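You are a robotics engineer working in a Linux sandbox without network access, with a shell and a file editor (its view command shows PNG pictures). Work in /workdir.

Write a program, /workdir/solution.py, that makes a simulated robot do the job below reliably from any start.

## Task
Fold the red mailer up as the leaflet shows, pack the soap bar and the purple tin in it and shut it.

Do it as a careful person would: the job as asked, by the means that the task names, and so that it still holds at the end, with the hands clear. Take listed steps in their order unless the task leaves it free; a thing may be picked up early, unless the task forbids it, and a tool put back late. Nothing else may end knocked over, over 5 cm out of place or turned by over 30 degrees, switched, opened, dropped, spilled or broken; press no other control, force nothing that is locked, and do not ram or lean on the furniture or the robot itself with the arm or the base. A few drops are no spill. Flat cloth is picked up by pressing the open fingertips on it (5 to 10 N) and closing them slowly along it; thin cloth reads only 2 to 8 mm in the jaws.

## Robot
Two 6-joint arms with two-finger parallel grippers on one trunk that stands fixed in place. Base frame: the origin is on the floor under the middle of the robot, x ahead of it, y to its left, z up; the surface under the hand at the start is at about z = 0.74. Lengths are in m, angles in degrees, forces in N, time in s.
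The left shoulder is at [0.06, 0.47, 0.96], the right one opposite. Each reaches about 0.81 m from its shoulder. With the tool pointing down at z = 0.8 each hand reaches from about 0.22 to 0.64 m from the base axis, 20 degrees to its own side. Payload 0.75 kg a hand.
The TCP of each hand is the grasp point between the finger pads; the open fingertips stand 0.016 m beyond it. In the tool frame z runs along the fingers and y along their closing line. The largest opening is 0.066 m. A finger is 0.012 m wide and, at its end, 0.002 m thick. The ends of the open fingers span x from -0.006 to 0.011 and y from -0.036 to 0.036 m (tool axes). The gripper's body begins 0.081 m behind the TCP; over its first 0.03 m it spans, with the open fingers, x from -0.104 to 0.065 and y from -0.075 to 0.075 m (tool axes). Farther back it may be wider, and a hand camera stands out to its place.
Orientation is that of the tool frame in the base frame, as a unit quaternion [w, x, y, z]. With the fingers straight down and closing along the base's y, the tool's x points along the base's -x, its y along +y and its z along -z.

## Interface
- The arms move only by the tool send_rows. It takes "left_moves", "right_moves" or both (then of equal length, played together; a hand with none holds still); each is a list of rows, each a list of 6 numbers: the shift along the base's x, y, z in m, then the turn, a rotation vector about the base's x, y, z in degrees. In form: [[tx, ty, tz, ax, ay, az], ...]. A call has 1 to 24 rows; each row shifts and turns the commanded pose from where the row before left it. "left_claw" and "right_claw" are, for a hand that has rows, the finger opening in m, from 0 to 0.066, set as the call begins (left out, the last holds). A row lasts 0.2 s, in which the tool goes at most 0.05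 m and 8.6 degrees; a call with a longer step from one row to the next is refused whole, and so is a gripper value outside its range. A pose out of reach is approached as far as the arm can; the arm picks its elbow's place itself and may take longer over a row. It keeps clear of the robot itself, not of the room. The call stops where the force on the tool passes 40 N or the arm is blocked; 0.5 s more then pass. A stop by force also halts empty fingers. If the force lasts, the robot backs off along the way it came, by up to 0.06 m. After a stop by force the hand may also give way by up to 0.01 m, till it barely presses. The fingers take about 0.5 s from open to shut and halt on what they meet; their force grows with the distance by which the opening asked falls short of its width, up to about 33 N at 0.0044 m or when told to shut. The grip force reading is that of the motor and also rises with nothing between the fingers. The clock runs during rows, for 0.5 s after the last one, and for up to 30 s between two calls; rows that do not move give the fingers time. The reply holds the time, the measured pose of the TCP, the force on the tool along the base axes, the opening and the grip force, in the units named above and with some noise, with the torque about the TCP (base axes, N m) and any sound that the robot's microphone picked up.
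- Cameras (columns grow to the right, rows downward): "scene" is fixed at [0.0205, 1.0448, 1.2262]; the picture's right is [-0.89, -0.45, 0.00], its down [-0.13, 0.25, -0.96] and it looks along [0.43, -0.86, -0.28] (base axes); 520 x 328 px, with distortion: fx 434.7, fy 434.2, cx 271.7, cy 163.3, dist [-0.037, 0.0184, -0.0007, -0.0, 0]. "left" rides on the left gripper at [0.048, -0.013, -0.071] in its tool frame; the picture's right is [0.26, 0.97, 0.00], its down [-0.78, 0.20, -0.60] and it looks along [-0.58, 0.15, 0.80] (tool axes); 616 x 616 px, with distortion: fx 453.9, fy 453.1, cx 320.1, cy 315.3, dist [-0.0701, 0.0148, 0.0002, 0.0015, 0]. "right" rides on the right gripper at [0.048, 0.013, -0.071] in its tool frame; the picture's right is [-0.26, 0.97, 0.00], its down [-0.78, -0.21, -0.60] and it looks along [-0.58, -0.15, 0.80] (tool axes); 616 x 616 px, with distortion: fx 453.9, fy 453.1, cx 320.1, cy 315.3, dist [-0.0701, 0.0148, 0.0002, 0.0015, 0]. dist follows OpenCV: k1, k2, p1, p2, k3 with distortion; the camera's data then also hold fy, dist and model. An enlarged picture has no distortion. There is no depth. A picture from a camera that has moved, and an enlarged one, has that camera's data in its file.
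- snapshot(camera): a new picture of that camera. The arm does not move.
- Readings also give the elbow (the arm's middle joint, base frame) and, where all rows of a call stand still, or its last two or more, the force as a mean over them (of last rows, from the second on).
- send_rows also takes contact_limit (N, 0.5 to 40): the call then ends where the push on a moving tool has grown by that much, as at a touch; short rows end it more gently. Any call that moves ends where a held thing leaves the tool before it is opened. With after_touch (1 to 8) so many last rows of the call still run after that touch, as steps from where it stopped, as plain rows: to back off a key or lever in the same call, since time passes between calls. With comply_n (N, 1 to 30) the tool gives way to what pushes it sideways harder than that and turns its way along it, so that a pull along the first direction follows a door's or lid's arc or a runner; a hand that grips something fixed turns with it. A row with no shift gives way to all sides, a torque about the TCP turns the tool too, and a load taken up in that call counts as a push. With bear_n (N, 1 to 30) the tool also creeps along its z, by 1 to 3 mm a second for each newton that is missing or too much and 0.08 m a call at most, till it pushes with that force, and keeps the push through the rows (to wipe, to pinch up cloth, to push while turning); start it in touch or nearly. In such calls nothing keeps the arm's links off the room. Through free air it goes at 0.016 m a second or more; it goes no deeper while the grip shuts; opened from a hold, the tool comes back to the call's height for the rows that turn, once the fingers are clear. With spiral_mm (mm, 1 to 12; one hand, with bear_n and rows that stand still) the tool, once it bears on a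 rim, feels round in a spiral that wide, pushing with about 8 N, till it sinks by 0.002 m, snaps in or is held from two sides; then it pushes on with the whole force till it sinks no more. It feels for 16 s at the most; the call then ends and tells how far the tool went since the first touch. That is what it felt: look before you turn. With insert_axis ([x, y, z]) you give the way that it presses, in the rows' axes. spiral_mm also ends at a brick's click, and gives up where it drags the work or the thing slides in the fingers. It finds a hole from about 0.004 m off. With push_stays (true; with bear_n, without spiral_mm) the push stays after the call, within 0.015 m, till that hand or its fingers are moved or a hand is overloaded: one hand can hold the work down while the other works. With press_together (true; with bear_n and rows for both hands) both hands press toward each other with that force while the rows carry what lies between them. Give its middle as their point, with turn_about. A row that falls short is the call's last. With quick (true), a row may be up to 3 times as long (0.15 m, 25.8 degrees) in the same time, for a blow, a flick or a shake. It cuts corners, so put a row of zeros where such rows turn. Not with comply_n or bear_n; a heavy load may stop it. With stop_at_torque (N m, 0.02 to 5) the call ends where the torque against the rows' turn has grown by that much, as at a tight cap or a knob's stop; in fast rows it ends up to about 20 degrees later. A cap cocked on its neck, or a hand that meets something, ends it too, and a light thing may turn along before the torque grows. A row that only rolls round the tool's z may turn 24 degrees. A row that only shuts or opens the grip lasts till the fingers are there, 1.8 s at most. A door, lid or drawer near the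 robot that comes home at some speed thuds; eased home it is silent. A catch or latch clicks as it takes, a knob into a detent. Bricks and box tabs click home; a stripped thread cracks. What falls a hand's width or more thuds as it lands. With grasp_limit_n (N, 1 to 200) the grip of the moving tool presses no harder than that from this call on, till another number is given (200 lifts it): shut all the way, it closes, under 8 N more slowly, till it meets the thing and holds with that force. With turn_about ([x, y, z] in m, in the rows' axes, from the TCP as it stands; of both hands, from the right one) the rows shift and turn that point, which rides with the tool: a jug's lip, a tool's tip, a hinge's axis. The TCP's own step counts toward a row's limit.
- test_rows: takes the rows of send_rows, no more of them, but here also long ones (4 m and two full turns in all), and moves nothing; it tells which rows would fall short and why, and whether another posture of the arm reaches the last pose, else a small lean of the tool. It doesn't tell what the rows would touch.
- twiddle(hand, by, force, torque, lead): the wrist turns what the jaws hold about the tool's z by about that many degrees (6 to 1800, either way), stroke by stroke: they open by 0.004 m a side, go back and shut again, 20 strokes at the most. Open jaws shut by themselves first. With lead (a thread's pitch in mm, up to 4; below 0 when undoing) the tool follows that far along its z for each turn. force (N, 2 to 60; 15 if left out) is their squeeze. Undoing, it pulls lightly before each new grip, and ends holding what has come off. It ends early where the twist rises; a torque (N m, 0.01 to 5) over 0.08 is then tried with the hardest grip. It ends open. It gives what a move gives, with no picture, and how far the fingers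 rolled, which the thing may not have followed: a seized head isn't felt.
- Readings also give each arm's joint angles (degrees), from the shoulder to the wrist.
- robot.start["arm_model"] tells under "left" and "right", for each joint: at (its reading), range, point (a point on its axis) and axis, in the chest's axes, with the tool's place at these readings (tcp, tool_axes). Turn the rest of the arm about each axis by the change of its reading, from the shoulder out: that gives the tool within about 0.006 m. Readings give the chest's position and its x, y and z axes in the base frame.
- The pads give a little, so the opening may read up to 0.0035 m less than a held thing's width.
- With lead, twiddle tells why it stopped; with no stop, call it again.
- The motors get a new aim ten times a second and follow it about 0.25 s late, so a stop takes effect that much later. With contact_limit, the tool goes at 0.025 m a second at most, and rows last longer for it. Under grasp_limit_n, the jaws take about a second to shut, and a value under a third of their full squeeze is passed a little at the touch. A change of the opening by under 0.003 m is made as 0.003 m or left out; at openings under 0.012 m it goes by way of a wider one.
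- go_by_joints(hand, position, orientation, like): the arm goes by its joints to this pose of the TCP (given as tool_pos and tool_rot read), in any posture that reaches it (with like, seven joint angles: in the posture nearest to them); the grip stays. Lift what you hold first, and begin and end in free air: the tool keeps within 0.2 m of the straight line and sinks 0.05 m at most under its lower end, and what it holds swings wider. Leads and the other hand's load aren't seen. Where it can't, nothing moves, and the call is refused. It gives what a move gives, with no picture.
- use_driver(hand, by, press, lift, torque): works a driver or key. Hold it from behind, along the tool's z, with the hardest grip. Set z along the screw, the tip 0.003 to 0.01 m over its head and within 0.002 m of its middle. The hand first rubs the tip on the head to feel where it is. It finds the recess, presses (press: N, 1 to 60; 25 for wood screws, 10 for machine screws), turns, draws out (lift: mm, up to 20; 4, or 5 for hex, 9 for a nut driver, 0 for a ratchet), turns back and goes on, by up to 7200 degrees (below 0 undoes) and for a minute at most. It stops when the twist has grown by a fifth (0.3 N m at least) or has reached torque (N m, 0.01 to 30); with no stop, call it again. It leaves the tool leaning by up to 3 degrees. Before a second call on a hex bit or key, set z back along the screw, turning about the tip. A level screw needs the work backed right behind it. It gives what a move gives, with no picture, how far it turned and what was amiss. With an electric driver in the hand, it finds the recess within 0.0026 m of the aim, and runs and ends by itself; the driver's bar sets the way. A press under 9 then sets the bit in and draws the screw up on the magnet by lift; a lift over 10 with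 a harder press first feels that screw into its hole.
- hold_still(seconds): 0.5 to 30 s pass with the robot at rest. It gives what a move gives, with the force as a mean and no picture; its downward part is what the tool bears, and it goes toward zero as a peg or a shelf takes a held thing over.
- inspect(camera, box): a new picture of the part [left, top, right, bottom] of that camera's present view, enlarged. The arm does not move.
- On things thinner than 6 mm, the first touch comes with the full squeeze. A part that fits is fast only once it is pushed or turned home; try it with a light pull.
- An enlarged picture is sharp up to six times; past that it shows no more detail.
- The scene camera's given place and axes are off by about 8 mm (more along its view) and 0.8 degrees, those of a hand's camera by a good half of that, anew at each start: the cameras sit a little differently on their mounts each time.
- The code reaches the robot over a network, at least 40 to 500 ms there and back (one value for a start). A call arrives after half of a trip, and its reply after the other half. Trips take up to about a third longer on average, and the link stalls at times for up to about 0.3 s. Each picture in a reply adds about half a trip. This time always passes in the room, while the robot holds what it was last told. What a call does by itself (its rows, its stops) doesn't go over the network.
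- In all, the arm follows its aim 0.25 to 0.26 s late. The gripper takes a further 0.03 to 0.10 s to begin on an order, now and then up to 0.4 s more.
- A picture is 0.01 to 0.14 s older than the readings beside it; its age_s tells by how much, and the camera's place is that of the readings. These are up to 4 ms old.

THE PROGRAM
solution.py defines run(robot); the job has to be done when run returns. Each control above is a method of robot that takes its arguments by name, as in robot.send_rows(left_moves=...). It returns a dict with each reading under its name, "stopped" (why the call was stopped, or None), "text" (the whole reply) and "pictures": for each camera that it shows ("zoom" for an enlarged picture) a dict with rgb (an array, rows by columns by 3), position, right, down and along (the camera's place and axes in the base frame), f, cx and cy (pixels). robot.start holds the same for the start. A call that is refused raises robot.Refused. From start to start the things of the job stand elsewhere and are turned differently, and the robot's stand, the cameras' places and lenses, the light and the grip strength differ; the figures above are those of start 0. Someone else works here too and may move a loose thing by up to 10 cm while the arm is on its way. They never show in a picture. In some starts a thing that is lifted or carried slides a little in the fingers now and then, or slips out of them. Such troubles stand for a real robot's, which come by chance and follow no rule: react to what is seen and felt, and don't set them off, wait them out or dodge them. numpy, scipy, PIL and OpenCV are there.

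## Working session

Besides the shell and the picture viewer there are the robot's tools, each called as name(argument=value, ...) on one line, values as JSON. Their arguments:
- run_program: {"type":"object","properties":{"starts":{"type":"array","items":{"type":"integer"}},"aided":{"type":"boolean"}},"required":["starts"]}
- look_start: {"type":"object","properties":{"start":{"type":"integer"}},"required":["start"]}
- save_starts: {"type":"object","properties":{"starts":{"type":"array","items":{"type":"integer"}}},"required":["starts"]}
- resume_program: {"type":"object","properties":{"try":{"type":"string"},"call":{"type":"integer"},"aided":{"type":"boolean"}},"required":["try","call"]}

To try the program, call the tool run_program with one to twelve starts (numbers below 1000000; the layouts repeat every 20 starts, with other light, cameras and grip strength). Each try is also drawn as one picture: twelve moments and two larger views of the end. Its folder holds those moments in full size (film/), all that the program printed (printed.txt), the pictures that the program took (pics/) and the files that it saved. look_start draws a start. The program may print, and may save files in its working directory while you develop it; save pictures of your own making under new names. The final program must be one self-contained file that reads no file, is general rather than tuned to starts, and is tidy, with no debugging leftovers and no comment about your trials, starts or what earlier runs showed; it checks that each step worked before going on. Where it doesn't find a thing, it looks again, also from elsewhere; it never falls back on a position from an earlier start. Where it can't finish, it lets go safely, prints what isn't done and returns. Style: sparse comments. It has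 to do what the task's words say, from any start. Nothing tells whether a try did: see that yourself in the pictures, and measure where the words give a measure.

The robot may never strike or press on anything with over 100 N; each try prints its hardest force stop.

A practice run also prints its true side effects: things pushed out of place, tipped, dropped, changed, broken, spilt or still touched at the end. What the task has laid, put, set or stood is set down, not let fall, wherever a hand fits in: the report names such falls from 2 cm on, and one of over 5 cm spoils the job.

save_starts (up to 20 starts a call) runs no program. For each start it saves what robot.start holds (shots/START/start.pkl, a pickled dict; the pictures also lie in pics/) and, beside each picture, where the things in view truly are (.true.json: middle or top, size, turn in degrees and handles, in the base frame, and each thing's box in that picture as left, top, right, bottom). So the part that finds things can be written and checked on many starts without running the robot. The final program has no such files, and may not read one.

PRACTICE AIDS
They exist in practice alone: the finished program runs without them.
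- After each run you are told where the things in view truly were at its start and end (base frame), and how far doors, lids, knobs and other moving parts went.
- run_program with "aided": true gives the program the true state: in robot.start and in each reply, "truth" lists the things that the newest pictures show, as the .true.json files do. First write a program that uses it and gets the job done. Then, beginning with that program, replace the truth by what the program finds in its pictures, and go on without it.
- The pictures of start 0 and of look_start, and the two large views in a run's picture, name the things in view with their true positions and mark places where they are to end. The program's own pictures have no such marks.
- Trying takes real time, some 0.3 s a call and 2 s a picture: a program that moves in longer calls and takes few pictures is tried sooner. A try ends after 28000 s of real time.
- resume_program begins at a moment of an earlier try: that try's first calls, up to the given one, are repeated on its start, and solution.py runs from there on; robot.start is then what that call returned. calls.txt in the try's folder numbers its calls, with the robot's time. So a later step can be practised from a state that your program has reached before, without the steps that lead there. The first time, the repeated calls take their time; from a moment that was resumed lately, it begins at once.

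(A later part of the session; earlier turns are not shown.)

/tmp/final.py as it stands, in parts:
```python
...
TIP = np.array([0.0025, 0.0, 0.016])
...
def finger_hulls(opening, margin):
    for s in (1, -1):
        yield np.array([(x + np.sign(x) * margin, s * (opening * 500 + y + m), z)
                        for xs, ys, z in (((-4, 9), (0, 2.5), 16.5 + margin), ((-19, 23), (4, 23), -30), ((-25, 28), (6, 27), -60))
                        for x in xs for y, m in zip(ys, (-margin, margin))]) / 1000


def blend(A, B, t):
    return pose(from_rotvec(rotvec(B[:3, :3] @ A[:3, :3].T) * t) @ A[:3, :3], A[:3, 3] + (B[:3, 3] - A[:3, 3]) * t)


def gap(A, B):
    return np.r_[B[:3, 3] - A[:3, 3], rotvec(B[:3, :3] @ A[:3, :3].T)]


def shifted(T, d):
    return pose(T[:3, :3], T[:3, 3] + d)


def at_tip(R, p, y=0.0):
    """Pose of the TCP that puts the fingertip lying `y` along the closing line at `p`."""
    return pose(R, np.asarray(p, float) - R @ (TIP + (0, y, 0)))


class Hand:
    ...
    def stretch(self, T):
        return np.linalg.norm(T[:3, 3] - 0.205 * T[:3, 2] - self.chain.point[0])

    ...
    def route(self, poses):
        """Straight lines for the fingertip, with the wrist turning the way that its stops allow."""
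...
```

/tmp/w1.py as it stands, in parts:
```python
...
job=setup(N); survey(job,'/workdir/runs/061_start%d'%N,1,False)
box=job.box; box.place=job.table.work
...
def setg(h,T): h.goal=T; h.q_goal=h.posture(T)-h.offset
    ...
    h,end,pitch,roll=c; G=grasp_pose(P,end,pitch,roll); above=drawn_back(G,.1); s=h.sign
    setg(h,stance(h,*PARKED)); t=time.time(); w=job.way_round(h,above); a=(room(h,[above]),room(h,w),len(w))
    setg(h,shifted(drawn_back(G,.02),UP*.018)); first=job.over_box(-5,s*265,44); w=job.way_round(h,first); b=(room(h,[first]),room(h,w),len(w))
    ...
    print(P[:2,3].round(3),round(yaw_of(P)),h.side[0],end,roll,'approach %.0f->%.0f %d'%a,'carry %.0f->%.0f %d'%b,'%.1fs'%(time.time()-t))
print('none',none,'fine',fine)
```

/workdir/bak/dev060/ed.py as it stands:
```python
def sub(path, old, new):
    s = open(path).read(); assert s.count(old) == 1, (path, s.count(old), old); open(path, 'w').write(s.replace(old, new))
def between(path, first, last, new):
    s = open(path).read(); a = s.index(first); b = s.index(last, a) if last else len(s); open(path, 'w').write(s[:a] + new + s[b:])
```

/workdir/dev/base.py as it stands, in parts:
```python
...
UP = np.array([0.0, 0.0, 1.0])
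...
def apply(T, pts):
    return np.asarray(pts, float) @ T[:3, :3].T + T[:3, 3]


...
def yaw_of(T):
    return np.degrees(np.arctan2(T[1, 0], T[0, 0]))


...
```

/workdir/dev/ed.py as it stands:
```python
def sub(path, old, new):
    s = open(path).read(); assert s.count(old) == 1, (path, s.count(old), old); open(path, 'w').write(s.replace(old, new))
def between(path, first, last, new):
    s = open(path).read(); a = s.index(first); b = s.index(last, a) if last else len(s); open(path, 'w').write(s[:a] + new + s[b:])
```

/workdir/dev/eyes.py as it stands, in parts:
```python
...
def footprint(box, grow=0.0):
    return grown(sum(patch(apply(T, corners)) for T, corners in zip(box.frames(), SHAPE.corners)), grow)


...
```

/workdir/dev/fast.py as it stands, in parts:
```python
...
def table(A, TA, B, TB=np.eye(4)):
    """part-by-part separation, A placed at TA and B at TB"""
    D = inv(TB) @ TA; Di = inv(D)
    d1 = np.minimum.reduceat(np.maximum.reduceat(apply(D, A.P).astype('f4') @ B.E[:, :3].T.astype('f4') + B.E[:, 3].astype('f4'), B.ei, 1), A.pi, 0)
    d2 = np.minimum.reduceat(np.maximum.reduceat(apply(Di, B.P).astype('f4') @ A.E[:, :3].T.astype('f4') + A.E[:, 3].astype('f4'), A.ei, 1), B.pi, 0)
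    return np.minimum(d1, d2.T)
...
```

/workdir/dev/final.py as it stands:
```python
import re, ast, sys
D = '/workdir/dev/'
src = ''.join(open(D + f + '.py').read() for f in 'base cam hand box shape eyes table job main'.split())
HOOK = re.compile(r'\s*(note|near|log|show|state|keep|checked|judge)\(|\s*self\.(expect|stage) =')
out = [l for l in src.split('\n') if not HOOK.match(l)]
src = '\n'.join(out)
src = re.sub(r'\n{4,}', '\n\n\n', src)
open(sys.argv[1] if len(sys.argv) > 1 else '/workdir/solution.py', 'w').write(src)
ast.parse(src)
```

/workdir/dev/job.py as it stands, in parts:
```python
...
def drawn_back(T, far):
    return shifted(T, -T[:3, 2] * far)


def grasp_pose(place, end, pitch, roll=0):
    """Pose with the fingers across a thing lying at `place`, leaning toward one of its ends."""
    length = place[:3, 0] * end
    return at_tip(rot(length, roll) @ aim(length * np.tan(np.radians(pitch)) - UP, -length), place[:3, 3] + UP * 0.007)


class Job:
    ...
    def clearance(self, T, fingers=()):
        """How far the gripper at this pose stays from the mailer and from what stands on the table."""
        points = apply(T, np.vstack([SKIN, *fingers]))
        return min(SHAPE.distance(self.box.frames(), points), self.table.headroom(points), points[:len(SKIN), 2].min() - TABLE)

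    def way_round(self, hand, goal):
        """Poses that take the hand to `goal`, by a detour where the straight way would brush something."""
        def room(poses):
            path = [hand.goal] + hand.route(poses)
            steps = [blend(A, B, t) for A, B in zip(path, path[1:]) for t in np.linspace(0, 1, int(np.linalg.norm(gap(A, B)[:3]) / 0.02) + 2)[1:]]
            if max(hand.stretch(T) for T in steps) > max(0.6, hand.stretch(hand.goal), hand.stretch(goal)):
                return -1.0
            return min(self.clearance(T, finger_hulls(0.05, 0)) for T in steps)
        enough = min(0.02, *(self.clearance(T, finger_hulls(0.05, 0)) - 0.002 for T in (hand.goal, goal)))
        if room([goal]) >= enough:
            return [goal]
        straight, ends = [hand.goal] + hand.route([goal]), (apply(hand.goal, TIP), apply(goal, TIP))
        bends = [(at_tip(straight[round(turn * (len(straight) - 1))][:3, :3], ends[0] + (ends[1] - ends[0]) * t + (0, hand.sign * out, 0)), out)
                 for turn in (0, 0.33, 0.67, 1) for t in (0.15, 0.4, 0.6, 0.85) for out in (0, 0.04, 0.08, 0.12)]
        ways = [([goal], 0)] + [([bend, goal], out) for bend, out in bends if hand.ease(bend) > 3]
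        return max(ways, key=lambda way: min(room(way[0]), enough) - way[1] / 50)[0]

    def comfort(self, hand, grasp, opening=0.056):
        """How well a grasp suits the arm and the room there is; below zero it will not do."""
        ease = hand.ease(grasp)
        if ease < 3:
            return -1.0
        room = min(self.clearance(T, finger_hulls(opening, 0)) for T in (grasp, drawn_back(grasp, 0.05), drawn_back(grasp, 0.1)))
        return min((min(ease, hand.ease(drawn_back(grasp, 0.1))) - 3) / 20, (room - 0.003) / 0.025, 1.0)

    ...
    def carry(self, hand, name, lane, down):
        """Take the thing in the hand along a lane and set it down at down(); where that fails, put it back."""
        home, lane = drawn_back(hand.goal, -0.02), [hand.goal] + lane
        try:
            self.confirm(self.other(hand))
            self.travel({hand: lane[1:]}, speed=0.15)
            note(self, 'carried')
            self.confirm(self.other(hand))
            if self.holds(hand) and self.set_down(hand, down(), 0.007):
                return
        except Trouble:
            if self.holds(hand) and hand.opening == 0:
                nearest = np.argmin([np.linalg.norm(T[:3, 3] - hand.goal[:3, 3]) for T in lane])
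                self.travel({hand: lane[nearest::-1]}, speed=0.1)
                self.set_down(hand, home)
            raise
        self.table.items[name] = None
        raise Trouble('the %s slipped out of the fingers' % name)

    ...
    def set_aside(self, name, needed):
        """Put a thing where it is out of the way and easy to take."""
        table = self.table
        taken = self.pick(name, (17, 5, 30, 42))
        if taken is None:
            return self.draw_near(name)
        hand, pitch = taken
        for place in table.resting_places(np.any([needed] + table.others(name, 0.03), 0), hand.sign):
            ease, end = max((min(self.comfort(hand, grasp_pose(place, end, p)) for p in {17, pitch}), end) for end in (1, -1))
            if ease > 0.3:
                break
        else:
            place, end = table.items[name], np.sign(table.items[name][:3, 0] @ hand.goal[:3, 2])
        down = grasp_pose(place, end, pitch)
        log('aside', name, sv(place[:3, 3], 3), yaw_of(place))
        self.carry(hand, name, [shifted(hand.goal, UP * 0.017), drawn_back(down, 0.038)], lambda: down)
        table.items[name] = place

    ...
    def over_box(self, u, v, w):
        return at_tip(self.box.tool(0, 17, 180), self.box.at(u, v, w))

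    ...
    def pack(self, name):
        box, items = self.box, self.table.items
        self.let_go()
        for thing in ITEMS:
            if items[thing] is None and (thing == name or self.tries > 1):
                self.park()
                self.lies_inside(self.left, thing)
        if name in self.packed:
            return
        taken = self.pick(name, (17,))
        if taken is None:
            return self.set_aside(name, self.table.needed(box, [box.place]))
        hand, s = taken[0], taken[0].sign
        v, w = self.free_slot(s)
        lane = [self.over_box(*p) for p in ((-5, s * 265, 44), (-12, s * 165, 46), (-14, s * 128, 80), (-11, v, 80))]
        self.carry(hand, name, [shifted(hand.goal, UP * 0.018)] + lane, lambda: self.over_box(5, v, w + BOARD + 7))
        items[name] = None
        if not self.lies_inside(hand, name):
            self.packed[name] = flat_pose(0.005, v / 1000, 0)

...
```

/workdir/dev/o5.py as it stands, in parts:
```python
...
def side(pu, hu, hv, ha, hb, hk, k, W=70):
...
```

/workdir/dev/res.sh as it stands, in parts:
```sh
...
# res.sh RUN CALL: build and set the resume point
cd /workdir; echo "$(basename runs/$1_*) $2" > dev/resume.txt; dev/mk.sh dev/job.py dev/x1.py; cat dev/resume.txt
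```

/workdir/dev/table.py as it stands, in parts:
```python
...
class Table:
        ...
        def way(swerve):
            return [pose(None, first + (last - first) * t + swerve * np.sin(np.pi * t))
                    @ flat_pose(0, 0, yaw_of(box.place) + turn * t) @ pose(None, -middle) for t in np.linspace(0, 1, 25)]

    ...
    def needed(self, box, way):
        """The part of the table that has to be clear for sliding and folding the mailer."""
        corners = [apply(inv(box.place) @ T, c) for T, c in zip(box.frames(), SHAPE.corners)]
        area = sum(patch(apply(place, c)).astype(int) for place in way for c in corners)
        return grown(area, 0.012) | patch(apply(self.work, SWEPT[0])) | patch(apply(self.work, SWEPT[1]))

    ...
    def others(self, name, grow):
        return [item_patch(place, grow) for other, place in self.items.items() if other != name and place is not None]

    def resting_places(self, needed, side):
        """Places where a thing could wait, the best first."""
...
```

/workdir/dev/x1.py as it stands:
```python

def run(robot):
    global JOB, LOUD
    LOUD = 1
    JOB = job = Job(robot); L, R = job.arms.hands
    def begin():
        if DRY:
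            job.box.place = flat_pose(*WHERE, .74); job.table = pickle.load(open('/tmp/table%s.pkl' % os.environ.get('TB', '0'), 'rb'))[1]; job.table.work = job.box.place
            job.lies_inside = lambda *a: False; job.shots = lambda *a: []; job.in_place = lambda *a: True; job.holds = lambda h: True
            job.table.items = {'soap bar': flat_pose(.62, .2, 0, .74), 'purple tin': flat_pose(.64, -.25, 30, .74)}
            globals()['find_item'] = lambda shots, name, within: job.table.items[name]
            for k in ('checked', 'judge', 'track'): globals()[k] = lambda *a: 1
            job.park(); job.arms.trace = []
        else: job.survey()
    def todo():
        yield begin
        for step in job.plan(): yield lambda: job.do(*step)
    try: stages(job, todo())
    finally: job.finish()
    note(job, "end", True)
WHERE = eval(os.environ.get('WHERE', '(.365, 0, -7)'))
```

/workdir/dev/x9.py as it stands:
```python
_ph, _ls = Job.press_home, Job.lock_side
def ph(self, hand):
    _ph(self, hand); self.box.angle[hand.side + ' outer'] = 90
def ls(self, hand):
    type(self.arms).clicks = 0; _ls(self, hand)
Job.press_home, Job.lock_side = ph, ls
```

```bash
cd /workdir && python3 - <<'EOF'
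import sys; sys.path.insert(0,'dev')
from ed import *
J='dev/job.py'
between(J,"    def way_round(","    def comfort(",'''    def way_round(self, hand, goal):
        """Poses that lift the thing in the hand and take it to `goal`, by a detour where the straight way would brush something."""
        start, fingers = shifted(hand.goal, UP * 0.018), list(finger_hulls(0.05, 0))
        enough = min(0.02, self.clearance(start, fingers) - 0.002, self.clearance(goal, fingers) - 0.002)

        def room(way):
            path = hand.route(way)
            steps = [blend(A, B, t) for A, B in zip(path, path[1:])
                     for t in np.linspace(0, 1, int(np.linalg.norm(gap(A, B)[:3]) / 0.02) + 2)[1:]]
            if max(hand.stretch(T) for T in steps) > max(0.6, hand.stretch(start), hand.stretch(goal)) + 0.001:
                return -1.0
            return min(enough, *(self.clearance(T, fingers) for T in steps))
        if room([start, goal]) == enough:
            return [start, goal]
        straight, (a, b) = hand.route([start, goal]), (apply(T, TIP) for T in (start, goal))
        bends = [(at_tip(straight[round(turn * (len(straight) - 1))][:3, :3], a + (b - a) * t + (0, hand.sign * out, 0)), out)
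                 for turn in (0, 0.33, 0.67, 1) for t in (0, 0.2, 0.4, 0.6, 0.85) for out in (0.02, 0.05, 0.08, 0.12)]
        ways = [([start, goal], 0)] + [([start, bend, goal], out) for bend, out in bends if hand.ease(bend) > 3]
        return max(ways, key=lambda way: room(way[0]) - way[1] / 50)[0]

''')
sub(J,"""        home, lane = drawn_back(hand.goal, -0.02), [hand.goal] + lane
""","""        home, lane = drawn_back(hand.goal, -0.02), [hand.goal] + self.way_round(hand, lane[0]) + lane[1:]
""")
sub(J,"self.carry(hand, name, [shifted(hand.goal, UP * 0.018)] + lane, lambda","self.carry(hand, name, lane, lambda")
sub(J,"[shifted(hand.goal, UP * 0.017), drawn_back(down, 0.038)]","[drawn_back(down, 0.038)]")
sub(J,"return self.set_aside(name, self.table.needed(box, [box.place]))","return self.set_aside(name, footprint(box, 0.09))")
between(J,"        for place in table.resting_places(","        down = grasp_pose(place, end, pitch)",'''        options = []
        for place in table.resting_places(np.any([needed] + table.others(name, 0.03), 0), hand.sign):
            options += [(min(self.comfort(hand, grasp_pose(place, end, p)) for p in {17, pitch}), place, end) for end in (1, -1)]
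            ease, place, end = max(options, key=lambda option: option[0])
            if ease > 0.3:
                break
''')
EOF
python3 - <<'EOF'
s=open('/tmp/w1.py').read()
a=s.index("    setg(h,stance"); b=s.index("print('none'")
s=s[:a]+'''    t=time.time(); setg(h,drawn_back(G,.02)); first=job.over_box(-5,s*265,44); w=job.way_round(h,first); setg(h,w[0]); b=(room(h,[first]),room(h,w[1:]),len(w))
    if b[1]>10: fine+=1; continue
    print(P[:2,3].round(3),round(yaw_of(P)),h.side[0],end,roll,'carry %.0f->%.0f %d'%b,'%.1fs'%(time.time()-t))
for h in job.arms.hands:
  for pitch in (5,17,30,42):
    options=[]
    for k,place in enumerate(job.table.resting_places(footprint(box,.09),h.sign)):
        options += [(min(job.comfort(h, grasp_pose(place, end, p)) for p in {17, pitch}), place, end) for end in (1, -1)]
        ease, place, end = max(options, key=lambda option: option[0])
        if ease>.3: break
    print(h.side,pitch,k,round(ease,2),place[:2,3].round(3),round(yaw_of(place)),end=' | ')
'''+s[b:]
open('/tmp/w1.py','w').write(s)
EOF
(python3 /tmp/w1.py 101 > /tmp/w101.txt 2>&1 &  python3 /tmp/w1.py 109 > /tmp/w109.txt 2>&1; wait); cat /tmp/w101.txt /tmp/w109.txt; grep "==== ck" runs/065_start101/log.txt | tail -3
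```

```text
[0.525 0.105] 76 l -1 0 carry -1->-0 3 7.4s
[ 0.659 -0.234] 64 r 1 -14 carry 5->5 2 0.4s
left 5 0 0.89 [0.56 0.25] 0 | left 17 0 1.0 [0.56 0.25] 0 | left 30 0 0.45 [0.56 0.25] 0 | left 42 59 0.3 [0.56 0.25] 120 | right 5 0 0.47 [ 0.56 -0.25] 0 | right 17 0 0.47 [ 0.56 -0.25] 0 | right 30 1 0.38 [ 0.56 -0.25] 60 | right 42 59 0.3 [ 0.56 -0.25] 150 | none 11 fine 32
[0.438 0.158] 162 l -1 0 carry 9->9 2 0.1s
left 5 0 0.38 [0.568 0.17 ] 0 | left 17 0 0.76 [0.568 0.17 ] 0 | left 30 1 0.32 [0.576 0.17 ] 0 | left 42 59 0.3 [0.56  0.146] 120 | right 5 0 0.89 [ 0.56 -0.25] 0 | right 17 0 1.0 [ 0.56 -0.25] 0 | right 30 0 0.45 [ 0.56 -0.25] 0 | right 42 59 0.3 [ 0.56 -0.25] 0 | none 6 fine 38
464: ==== ck 16 stand the right wall t=753 cpu=27
539: ==== ck 17 lock the right wall t=864 cpu=30
573: ==== ck 18 pack the soap bar t=922 cpu=31
```

```bash
cd /workdir; rm -f dev/x9.py; UPTO=26 TB=0 python3 dev/dry.py dev/job.py dev/x1.py 18 2>&1 | grep -E 'MISS|lim|Error|Traceback|TROUBLE' | head; python3 dev/final.py && python3 dev/unused.py solution.py; python3 -m pyflakes solution.py 2>/dev/null | head; cp solution.py bak/final066.py; rm -rf bak/dev066; cp -r dev bak/dev066; wc -l solution.py
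```

```text
undefined set()
unused defs set()
unused attrs set()
unused globals set()
long lines 0 140
2069 solution.py
```

run_program(starts=[101,121,125,127,130,133,138,134,137,120,122,123])

```text
start 101: the program ran to its end; ended at 1237 s after 714 calls; force stops 0; side effects: none; picture: runs/066_start101/film.png
truly, at the start (base frame, m): red mailer middle [0.363, 0.002, 0.741], turned -97.0 degrees; red mailer inside top [0.367, 0.001, 0.743], turned -97.0 degrees; purple tin middle [0.62, -0.215, 0.749], turned 115.0 degrees; frosted glass tube middle [0.32, -0.59, 0.799], turned -90.0 degrees; bulb block middle [0.32, -0.66, 0.751], turned -90.0 degrees; brass heat plate middle [0.32, -0.81, 0.744], turned -90.0 degrees; red switch middle [0.485, -0.685, 0.773], turned to -12.0 degrees (shut -12.0, open 12.0); wooden lamp foot middle [0.485, -0.615, 0.767], turned -90.0 degrees; salt peak middle [0.32, -0.504, 0.768], turned -90.0 degrees; orange salt slab middle [0.33, -0.384, 0.753], turned -94.0 degrees
truly, at the end (base frame, m): red mailer middle [0.361, -0.008, 0.741], turned -103.0 degrees; red mailer right wall top middle [0.342, -0.091, 0.797], turned to 80.8 degrees (shut 90.0, open 0.0); red mailer left wall top middle [0.381, 0.075, 0.797], turned to 80.8 degrees (shut 90.0, open 0.0); orange salt slab middle [0.33, -0.384, 0.753], turned -94.0 degrees; red mailer right outer wall middle [0.341, -0.094, 0.769], turned to 89.6 degrees (shut 90.0, open 0.0); red mailer right inner wall middle [0.342, -0.087, 0.771], turned to 98.3 degrees (shut 90.0, open 0.0); red mailer right lid wing middle [0.344, -0.082, 0.774], turned to 92.1 degrees (shut 90.0, open 0.0); pink salt slab middle [0.42, -0.386, 0.753], turned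 -94.0 degrees; red mailer left outer wall middle [0.382, 0.078, 0.769], turned to 89.6 degrees (shut 90.0, open 0.0); red mailer left inner wall middle [0.38, 0.071, 0.771], turned to 98.3 degrees (shut 90.0, open 0.0); red mailer left lid wing middle [0.38, 0.066, 0.774], turned to 93.2 degrees (shut 90.0, open 0.0); red mailer lid middle [0.362, -0.008, 0.794], turned to 91.3 degrees (shut 90.0, open 0.0); red salt slab middle [0.515, -0.386, 0.753], turned -86.0 degrees; red mailer front wall middle [0.309, 0.005, 0.769], turned to 89.4 degrees (shut 90.0, open 0.0); red mailer tuck flap middle [0.311, 0.004, 0.768], turned to 88.2 degrees (shut 90.0, open 0.0); red mailer back wall middle [0.413, -0.02, 0.769], turned to 91.1 degrees (shut 90.0, open 0.0)
truly, parts that move: red switch turns from -12 (shut) to 12 (open) degrees: -12 at the start, -12 to -12 on the way, -12 at the end; red mailer right inner wall turns from 90 (shut) to 0 (open) degrees: 0 at the start, 0 to 107.3 on the way, 98.3 at the end; red mailer left inner wall turns from 90 (shut) to 0 (open) degrees: 0 at the start, 0 to 110.7 on the way, 98.3 at the end; red mailer right wall top turns from 90 (shut) to 0 (open) degrees: 0 at the start, 0 to 98.2 on the way, 80.8 at the end; red mailer left front ear turns from 90 (shut) to 0 (open) degrees: -0 at the start, -27.9 to 161.9 on the way, 89.5 at the end; red mailer right outer wall turns from 90 (shut) to 0 (open) degrees: -0 at the start, -0 to 90.6 on the way, 89.6 at the end; red mailer left outer wall turns from 90 (shut) to 0 (open) degrees: -0 at the start, -0.1 to 90.7 on the way, 89.6 at the end; red mailer right front ear turns from 90 (shut) to 0 (open) degrees: -0 at the start, -27.9 to 160.1 on the way, 89.5 at the end

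start 121: the program ran to its end; ended at 1303 s after 715 calls; force stops 0; side effects: none; picture: runs/066_start121/film.png
truly, at the start (base frame, m): red mailer middle [0.363, 0.002, 0.741], turned -97.0 degrees; soap bar middle [0.655, 0.265, 0.749], turned -63.0 degrees; red mailer inside top [0.367, 0.001, 0.743], turned -97.0 degrees; purple tin middle [0.62, -0.215, 0.749], turned 115.0 degrees; red mailer left inner wall middle [0.385, 0.178, 0.741], turned to 0.0 degrees (shut 90.0, open 0.0); red mailer left wall top middle [0.382, 0.148, 0.741], turned to 0.0 degrees (shut 90.0, open 0.0); red mailer left outer wall middle [0.378, 0.117, 0.741], turned to -0.0 degrees (shut 90.0, open 0.0); red mailer left front ear middle [0.297, 0.12, 0.741], turned to -0.0 degrees (shut 90.0, open 0.0); red mailer left back ear middle [0.456, 0.1, 0.741], turned to 0.0 degrees (shut 90.0, open 0.0); frosted glass tube middle [0.32, -0.59, 0.799], turned -90.0 degrees; red mailer left lid wing middle [0.536, 0.078, 0.741], turned to 0.0 degrees (shut 90.0, open 0.0); red mailer front wall middle [0.282, 0.012, 0.741], turned to 0.0 degrees (shut 90.0, open 0.0); red mailer back wall middle [0.444, -0.008, 0.741], turned to -0.0 degrees (shut 90.0, open 0.0); bulb block middle [0.32, -0.66, 0.751], turned -90.0 degrees; red switch middle [0.485, -0.685, 0.773], turned to -12.0 degrees (shut -12.0, open 12.0); brass heat plate middle [0.32, -0.81, 0.744], turned -90.0 degrees
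truly, at the end (base frame, m): red mailer middle [0.355, -0.006, 0.741], turned -104.0 degrees; red mailer right wall top middle [0.335, -0.089, 0.797], turned to 81.7 degrees (shut 90.0, open 0.0); red mailer left wall top middle [0.376, 0.077, 0.797], turned to 81.1 degrees (shut 90.0, open 0.0); orange salt slab middle [0.33, -0.384, 0.753], turned -94.0 degrees; red mailer right outer wall middle [0.334, -0.092, 0.769], turned to 89.5 degrees (shut 90.0, open 0.0); red mailer right lid wing middle [0.337, -0.081, 0.775], turned to 90.3 degrees (shut 90.0, open 0.0); red mailer right inner wall middle [0.336, -0.085, 0.77], turned to 97.5 degrees (shut 90.0, open 0.0); red mailer left outer wall middle [0.376, 0.08, 0.769], turned to 89.6 degrees (shut 90.0, open 0.0); pink salt slab middle [0.42, -0.386, 0.753], turned -94.0 degrees; red mailer left inner wall middle [0.375, 0.073, 0.771], turned to 98.1 degrees (shut 90.0, open 0.0); red mailer left lid wing middle [0.374, 0.068, 0.775], turned to 90.5 degrees (shut 90.0, open 0.0); red mailer lid middle [0.356, -0.006, 0.795], turned to 90.7 degrees (shut 90.0, open 0.0); red salt slab middle [0.515, -0.386, 0.753], turned -86.0 degrees; red mailer back wall middle [0.407, -0.019, 0.769], turned to 91.0 degrees (shut 90.0, open 0.0); red mailer front wall middle [0.302, 0.007, 0.769], turned to 89.4 degrees (shut 90.0, open 0.0); red mailer tuck flap middle [0.305, 0.006, 0.769], turned to 88.8 degrees (shut 90.0, open 0.0)
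truly, parts that move: red mailer left inner wall turns from 90 (shut) to 0 (open) degrees: 0 at the start, 0 to 109.8 on the way, 98.1 at the end; red mailer left wall top turns from 90 (shut) to 0 (open) degrees: 0 at the start, 0 to 98.1 on the way, 81.1 at the end; red mailer left outer wall turns from 90 (shut) to 0 (open) degrees: -0 at the start, -0.1 to 90.9 on the way, 89.6 at the end; red mailer left front ear turns from 90 (shut) to 0 (open) degrees: -0 at the start, -27.9 to 166.2 on the way, 89.5 at the end; red mailer left back ear turns from 90 (shut) to 0 (open) degrees: 0 at the start, -43.6 to 156.5 on the way, 89.5 at the end; red mailer left lid wing turns from 90 (shut) to 0 (open) degrees: 0 at the start, -0.7 to 154.1 on the way, 90.5 at the end; red mailer front wall turns from 90 (shut) to 0 (open) degrees: 0 at the start, 0 to 146.4 on the way, 89.4 at the end; red mailer back wall turns from 90 (shut) to 0 (open) degrees: -0 at the start, -0 to 152.1 on the way, 91 at the end

start 125: the program ran to its end; ended at 1246 s after 755 calls; force stops 0; side effects: none; picture: runs/066_start125/film.png
truly, at the start (base frame, m): red mailer middle [0.374, -0.06, 0.741], turned -104.0 degrees; soap bar middle [0.533, 0.21, 0.749], turned 63.0 degrees; red mailer inside top [0.378, -0.061, 0.743], turned -104.0 degrees; purple tin middle [0.541, -0.295, 0.749], turned -152.0 degrees; red mailer left inner wall middle [0.416, 0.112, 0.741], turned to 0.0 degrees (shut 90.0, open 0.0); red mailer left wall top middle [0.409, 0.083, 0.741], turned to 0.0 degrees (shut 90.0, open 0.0); red mailer left outer wall middle [0.402, 0.053, 0.741], turned to -0.0 degrees (shut 90.0, open 0.0); red mailer left front ear middle [0.322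, 0.065, 0.741], turned to -0.0 degrees (shut 90.0, open 0.0); frosted glass tube middle [0.32, -0.64, 0.799], turned -90.0 degrees; red mailer left back ear middle [0.478, 0.026, 0.741], turned to 0.0 degrees (shut 90.0, open 0.0); bulb block middle [0.32, -0.71, 0.751], turned -90.0 degrees; brass heat plate middle [0.32, -0.86, 0.744], turned -90.0 degrees; red mailer front wall middle [0.295, -0.04, 0.741], turned to 0.0 degrees (shut 90.0, open 0.0); red mailer left lid wing middle [0.555, -0.005, 0.741], turned to 0.0 degrees (shut 90.0, open 0.0); red switch middle [0.485, -0.735, 0.773], turned to -12.0 degrees (shut -12.0, open 12.0); red mailer back wall middle [0.453, -0.079, 0.741], turned to -0.0 degrees (shut 90.0, open 0.0)
truly, at the end (base frame, m): red mailer middle [0.362, -0.019, 0.741], turned -101.0 degrees; red mailer right wall top middle [0.346, -0.103, 0.797], turned to 80.5 degrees (shut 90.0, open 0.0); red mailer right outer wall middle [0.345, -0.106, 0.769], turned to 89.6 degrees (shut 90.0, open 0.0); red mailer right inner wall middle [0.347, -0.099, 0.771], turned to 98.6 degrees (shut 90.0, open 0.0); red mailer right lid wing middle [0.348, -0.095, 0.774], turned to 90.8 degrees (shut 90.0, open 0.0); red mailer left wall top middle [0.377, 0.065, 0.797], turned to 80.1 degrees (shut 90.0, open 0.0); red mailer left outer wall middle [0.378, 0.068, 0.769], turned to 89.6 degrees (shut 90.0, open 0.0); red mailer left inner wall middle [0.377, 0.061, 0.771], turned to 99.0 degrees (shut 90.0, open 0.0); red mailer left lid wing middle [0.376, 0.055, 0.774], turned to 93.0 degrees (shut 90.0, open 0.0); orange salt slab middle [0.33, -0.434, 0.753], turned -94.0 degrees; pink salt slab middle [0.42, -0.436, 0.753], turned -94.0 degrees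; red mailer lid middle [0.362, -0.019, 0.794], turned to 91.5 degrees (shut 90.0, open 0.0); red mailer back wall middle [0.414, -0.029, 0.769], turned to 91.1 degrees (shut 90.0, open 0.0); red mailer tuck flap middle [0.311, -0.01, 0.768], turned to 88.1 degrees (shut 90.0, open 0.0); red mailer front wall middle [0.308, -0.009, 0.769], turned to 89.4 degrees (shut 90.0, open 0.0); red salt slab middle [0.515, -0.436, 0.753], turned -86.0 degrees
truly, parts that move: red mailer left inner wall turns from 90 (shut) to 0 (open) degrees: 0 at the start, 0 to 110.8 on the way, 99 at the end; red mailer left wall top turns from 90 (shut) to 0 (open) degrees: 0 at the start, -0.1 to 97.7 on the way, 80.1 at the end; red mailer left outer wall turns from 90 (shut) to 0 (open) degrees: -0 at the start, -0.1 to 90.8 on the way, 89.6 at the end; red mailer left front ear turns from 90 (shut) to 0 (open) degrees: -0 at the start, -21.7 to 160.8 on the way, 89.5 at the end; red mailer left back ear turns from 90 (shut) to 0 (open) degrees: 0 at the start, -45.3 to 155.5 on the way, 89.5 at the end; red mailer front wall turns from 90 (shut) to 0 (open) degrees: 0 at the start, 0 to 144.1 on the way, 89.4 at the end; red mailer left lid wing turns from 90 (shut) to 0 (open) degrees: 0 at the start, -0.1 to 156.1 on the way, 93 at the end; red switch turns from -12 (shut) to 12 (open) degrees: -12 at the start, -12 to -12 on the way, -12 at the end

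start 127: the program ran to its end; ended at 1144 s after 688 calls; force stops 0; side effects: none; picture: runs/066_start127/film.png
truly, at the start (base frame, m): red mailer middle [0.359, 0.054, 0.741], turned -85.0 degrees; soap bar middle [0.621, 0.291, 0.749], turned -164.0 degrees; red mailer inside top [0.363, 0.055, 0.743], turned -85.0 degrees; purple tin middle [0.501, -0.124, 0.749], turned -51.0 degrees; red mailer right wall top middle [0.371, -0.092, 0.741], turned to 0.0 degrees (shut 90.0, open 0.0); red mailer right outer wall middle [0.369, -0.061, 0.741], turned to -0.0 degrees (shut 90.0, open 0.0); red mailer right inner wall middle [0.374, -0.122, 0.741], turned to 0.0 degrees (shut 90.0, open 0.0); red mailer right front ear middle [0.288, -0.061, 0.741], turned to -0.0 degrees (shut 90.0, open 0.0); red mailer right back ear middle [0.448, -0.047, 0.741], turned to 0.0 degrees (shut 90.0, open 0.0); red mailer front wall middle [0.278, 0.047, 0.741], turned to 0.0 degrees (shut 90.0, open 0.0); red mailer back wall middle [0.44, 0.061, 0.741], turned to -0.0 degrees (shut 90.0, open 0.0); red mailer right lid wing middle [0.529, -0.029, 0.741], turned to 0.0 degrees (shut 90.0, open 0.0); red mailer left inner wall middle [0.344, 0.231, 0.741], turned to 0.0 degrees (shut 90.0, open 0.0); red mailer left wall top middle [0.347, 0.201, 0.741], turned to 0.0 degrees (shut 90.0, open 0.0); red mailer left back ear middle [0.43, 0.169, 0.741], turned to 0.0 degrees (shut 90.0, open 0.0); red mailer left outer wall middle [0.349, 0.17, 0.741], turned to -0.0 degrees (shut 90.0, open 0.0)
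truly, at the end (base frame, m): red mailer middle [0.373, 0.033, 0.741], turned -104.0 degrees; red mailer left wall top middle [0.394, 0.115, 0.797], turned to 80.6 degrees (shut 90.0, open 0.0); orange salt slab middle [0.33, -0.334, 0.753], turned -94.0 degrees; pink salt slab middle [0.42, -0.336, 0.753], turned -94.0 degrees; red mailer left outer wall middle [0.395, 0.119, 0.769], turned to 89.6 degrees (shut 90.0, open 0.0); red mailer left inner wall middle [0.393, 0.112, 0.771], turned to 98.6 degrees (shut 90.0, open 0.0); red mailer left lid wing middle [0.392, 0.106, 0.774], turned to 93.2 degrees (shut 90.0, open 0.0); red mailer right wall top middle [0.352, -0.05, 0.797], turned to 81.3 degrees (shut 90.0, open 0.0); red mailer right outer wall middle [0.351, -0.053, 0.769], turned to 89.6 degrees (shut 90.0, open 0.0); red mailer lid middle [0.374, 0.033, 0.794], turned to 91.4 degrees (shut 90.0, open 0.0); red mailer right inner wall middle [0.353, -0.046, 0.771], turned to 97.8 degrees (shut 90.0, open 0.0); red mailer front wall middle [0.32, 0.046, 0.769], turned to 89.4 degrees (shut 90.0, open 0.0); red mailer tuck flap middle [0.323, 0.045, 0.768], turned to 88.1 degrees (shut 90.0, open 0.0); red salt slab middle [0.515, -0.336, 0.753], turned -86.0 degrees; red mailer right lid wing middle [0.355, -0.041, 0.774], turned to 92.9 degrees (shut 90.0, open 0.0); salt peak middle [0.32, -0.454, 0.768], turned -90.0 degrees
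truly, parts that move: red mailer right wall top turns from 90 (shut) to 0 (open) degrees: 0 at the start, -0.1 to 98.2 on the way, 81.3 at the end; red mailer right outer wall turns from 90 (shut) to 0 (open) degrees: -0 at the start, -0 to 90.7 on the way, 89.6 at the end; red mailer right inner wall turns from 90 (shut) to 0 (open) degrees: 0 at the start, 0 to 107.8 on the way, 97.8 at the end; red mailer right front ear turns from 90 (shut) to 0 (open) degrees: -0 at the start, -50 to 158.7 on the way, 89.5 at the end; red mailer right back ear turns from 90 (shut) to 0 (open) degrees: 0 at the start, -27.8 to 157.2 on the way, 89.5 at the end; red mailer front wall turns from 90 (shut) to 0 (open) degrees: 0 at the start, 0 to 152.3 on the way, 89.4 at the end; red mailer back wall turns from 90 (shut) to 0 (open) degrees: -0 at the start, -0 to 148.2 on the way, 91.1 at the end; red mailer right lid wing turns from 90 (shut) to 0 (open) degrees: 0 at the start, -23.3 to 156 on the way, 92.9 at the end

start 130: the program ran to its end; ended at 1293 s after 716 calls; force stops 0; side effects: none; picture: runs/066_start130/film.png
truly, at the start (base frame, m): red mailer middle [0.355, -0.071, 0.741], turned -75.0 degrees; soap bar middle [0.55, 0.148, 0.749], turned -8.0 degrees; red mailer inside top [0.359, -0.069, 0.743], turned -75.0 degrees; purple tin middle [0.472, -0.377, 0.749], turned -165.0 degrees; red mailer right wall top middle [0.394, -0.212, 0.741], turned to 0.0 degrees (shut 90.0, open 0.0); red mailer right outer wall middle [0.386, -0.183, 0.741], turned to -0.0 degrees (shut 90.0, open 0.0); red mailer right front ear middle [0.306, -0.196, 0.741], turned to -0.0 degrees (shut 90.0, open 0.0); red mailer right inner wall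 middle [0.402, -0.242, 0.741], turned to 0.0 degrees (shut 90.0, open 0.0); red mailer right back ear middle [0.461, -0.154, 0.741], turned to 0.0 degrees (shut 90.0, open 0.0); red mailer front wall middle [0.277, -0.092, 0.741], turned to 0.0 degrees (shut 90.0, open 0.0); red mailer back wall middle [0.434, -0.049, 0.741], turned to -0.0 degrees (shut 90.0, open 0.0); red mailer right lid wing middle [0.537, -0.122, 0.741], turned to 0.0 degrees (shut 90.0, open 0.0); red mailer lid middle [0.511, -0.028, 0.741], turned to -0.0 degrees (shut 90.0, open 0.0); red mailer left front ear middle [0.25, 0.013, 0.741], turned to -0.0 degrees (shut 90.0, open 0.0); red mailer left outer wall middle [0.325, 0.041, 0.741], turned to -0.0 degrees (shut 90.0, open 0.0); red mailer left back ear middle [0.404, 0.055, 0.741], turned to 0.0 degrees (shut 90.0, open 0.0)
truly, at the end (base frame, m): red mailer middle [0.365, -0.016, 0.741], turned -102.0 degrees; red mailer right wall top middle [0.347, -0.099, 0.797], turned to 80.5 degrees (shut 90.0, open 0.0); red mailer right outer wall middle [0.347, -0.102, 0.769], turned to 89.6 degrees (shut 90.0, open 0.0); red mailer right inner wall middle [0.348, -0.095, 0.771], turned to 98.7 degrees (shut 90.0, open 0.0); red mailer right lid wing middle [0.35, -0.091, 0.774], turned to 91.7 degrees (shut 90.0, open 0.0); red mailer left wall top middle [0.384, 0.067, 0.797], turned to 81.3 degrees (shut 90.0, open 0.0); red mailer left outer wall middle [0.384, 0.071, 0.769], turned to 89.6 degrees (shut 90.0, open 0.0); red mailer left inner wall middle [0.383, 0.064, 0.771], turned to 97.9 degrees (shut 90.0, open 0.0); red mailer left lid wing middle [0.382, 0.059, 0.774], turned to 90.9 degrees (shut 90.0, open 0.0); red mailer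 lid middle [0.366, -0.016, 0.794], turned to 91.4 degrees (shut 90.0, open 0.0); red mailer back wall middle [0.418, -0.027, 0.769], turned to 91.1 degrees (shut 90.0, open 0.0); red mailer tuck flap middle [0.315, -0.005, 0.768], turned to 88.1 degrees (shut 90.0, open 0.0); red mailer front wall middle [0.312, -0.004, 0.769], turned to 89.4 degrees (shut 90.0, open 0.0); orange salt slab middle [0.33, -0.534, 0.753], turned -94.0 degrees; pink salt slab middle [0.42, -0.536, 0.753], turned -94.0 degrees; red salt slab middle [0.515, -0.536, 0.753], turned -86.0 degrees
truly, parts that move: red mailer right wall top turns from 90 (shut) to 0 (open) degrees: 0 at the start, -0.1 to 98.2 on the way, 80.5 at the end; red mailer right outer wall turns from 90 (shut) to 0 (open) degrees: -0 at the start, -0 to 90.6 on the way, 89.6 at the end; red mailer right front ear turns from 90 (shut) to 0 (open) degrees: -0 at the start, -27.9 to 159.2 on the way, 89.5 at the end; red mailer right inner wall turns from 90 (shut) to 0 (open) degrees: 0 at the start, 0 to 104.2 on the way, 98.7 at the end; red mailer right back ear turns from 90 (shut) to 0 (open) degrees: 0 at the start, -35.3 to 156.3 on the way, 89.5 at the end; red mailer front wall turns from 90 (shut) to 0 (open) degrees: 0 at the start, 0 to 146.9 on the way, 89.4 at the end; red mailer back wall turns from 90 (shut) to 0 (open) degrees: -0 at the start, -0 to 149.9 on the way, 91.1 at the end; red mailer right lid wing turns from 90 (shut) to 0 (open) degrees: 0 at the start, -23.4 to 155.2 on the way, 91.7 at the end

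start 133: the program ran to its end; ended at 1531 s after 757 calls; force stops 0; side effects: none; picture: runs/066_start133/film.png
truly, at the start (base frame, m): red mailer middle [0.388, 0.049, 0.741], turned -101.0 degrees; soap bar middle [0.596, 0.199, 0.749], turned -73.0 degrees; red mailer inside top [0.392, 0.048, 0.743], turned -101.0 degrees; purple tin middle [0.463, -0.298, 0.749], turned 17.0 degrees; red mailer right wall top middle [0.36, -0.096, 0.741], turned to 0.0 degrees (shut 90.0, open 0.0); red mailer right inner wall middle [0.354, -0.125, 0.741], turned to 0.0 degrees (shut 90.0, open 0.0); red mailer right outer wall middle [0.366, -0.065, 0.741], turned to -0.0 degrees (shut 90.0, open 0.0); red mailer right front ear middle [0.289, -0.042, 0.741], turned to -0.0 degrees (shut 90.0, open 0.0); red mailer right back ear middle [0.446, -0.073, 0.741], turned to 0.0 degrees (shut 90.0, open 0.0); red mailer front wall middle [0.308, 0.064, 0.741], turned to 0.0 degrees (shut 90.0, open 0.0); red mailer left front ear middle [0.33, 0.171, 0.741], turned to -0.0 degrees (shut 90.0, open 0.0); red mailer back wall middle [0.468, 0.033, 0.741], turned to -0.0 degrees (shut 90.0, open 0.0); red mailer right lid wing middle [0.529, -0.078, 0.741], turned to 0.0 degrees (shut 90.0, open 0.0); red mailer left outer wall middle [0.411, 0.162, 0.741], turned to -0.0 degrees (shut 90.0, open 0.0); red mailer left wall top middle [0.416, 0.193, 0.741], turned to 0.0 degrees (shut 90.0, open 0.0); red mailer left inner wall middle [0.422, 0.222, 0.741], turned to 0.0 degrees (shut 90.0, open 0.0)
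truly, at the end (base frame, m): red mailer middle [0.366, -0.011, 0.741], turned -103.0 degrees; red mailer right wall top middle [0.346, -0.094, 0.797], turned to 82.8 degrees (shut 90.0, open 0.0); red mailer right outer wall middle [0.346, -0.097, 0.769], turned to 89.5 degrees (shut 90.0, open 0.0); red mailer left wall top middle [0.385, 0.072, 0.797], turned to 81.2 degrees (shut 90.0, open 0.0); red mailer right inner wall middle [0.347, -0.09, 0.77], turned to 96.4 degrees (shut 90.0, open 0.0); red mailer right lid wing middle [0.349, -0.085, 0.774], turned to 93.4 degrees (shut 90.0, open 0.0); red mailer left outer wall middle [0.386, 0.075, 0.769], turned to 89.6 degrees (shut 90.0, open 0.0); red mailer left inner wall middle [0.384, 0.068, 0.771], turned to 97.9 degrees (shut 90.0, open 0.0); red mailer left lid wing middle [0.384, 0.063, 0.774], turned to 91.8 degrees (shut 90.0, open 0.0); orange salt slab middle [0.33, -0.434, 0.753], turned -94.0 degrees; pink salt slab middle [0.42, -0.436, 0.753], turned -94.0 degrees; red mailer lid middle [0.366, -0.011, 0.794], turned to 91.3 degrees (shut 90.0, open 0.0); red mailer back wall middle [0.418, -0.023, 0.769], turned to 91.2 degrees (shut 90.0, open 0.0); red mailer front wall middle [0.313, 0.001, 0.769], turned to 89.2 degrees (shut 90.0, open 0.0); red mailer tuck flap middle [0.316, 0.001, 0.768], turned to 88.2 degrees (shut 90.0, open 0.0); red salt slab middle [0.515, -0.436, 0.753], turned -86.0 degrees
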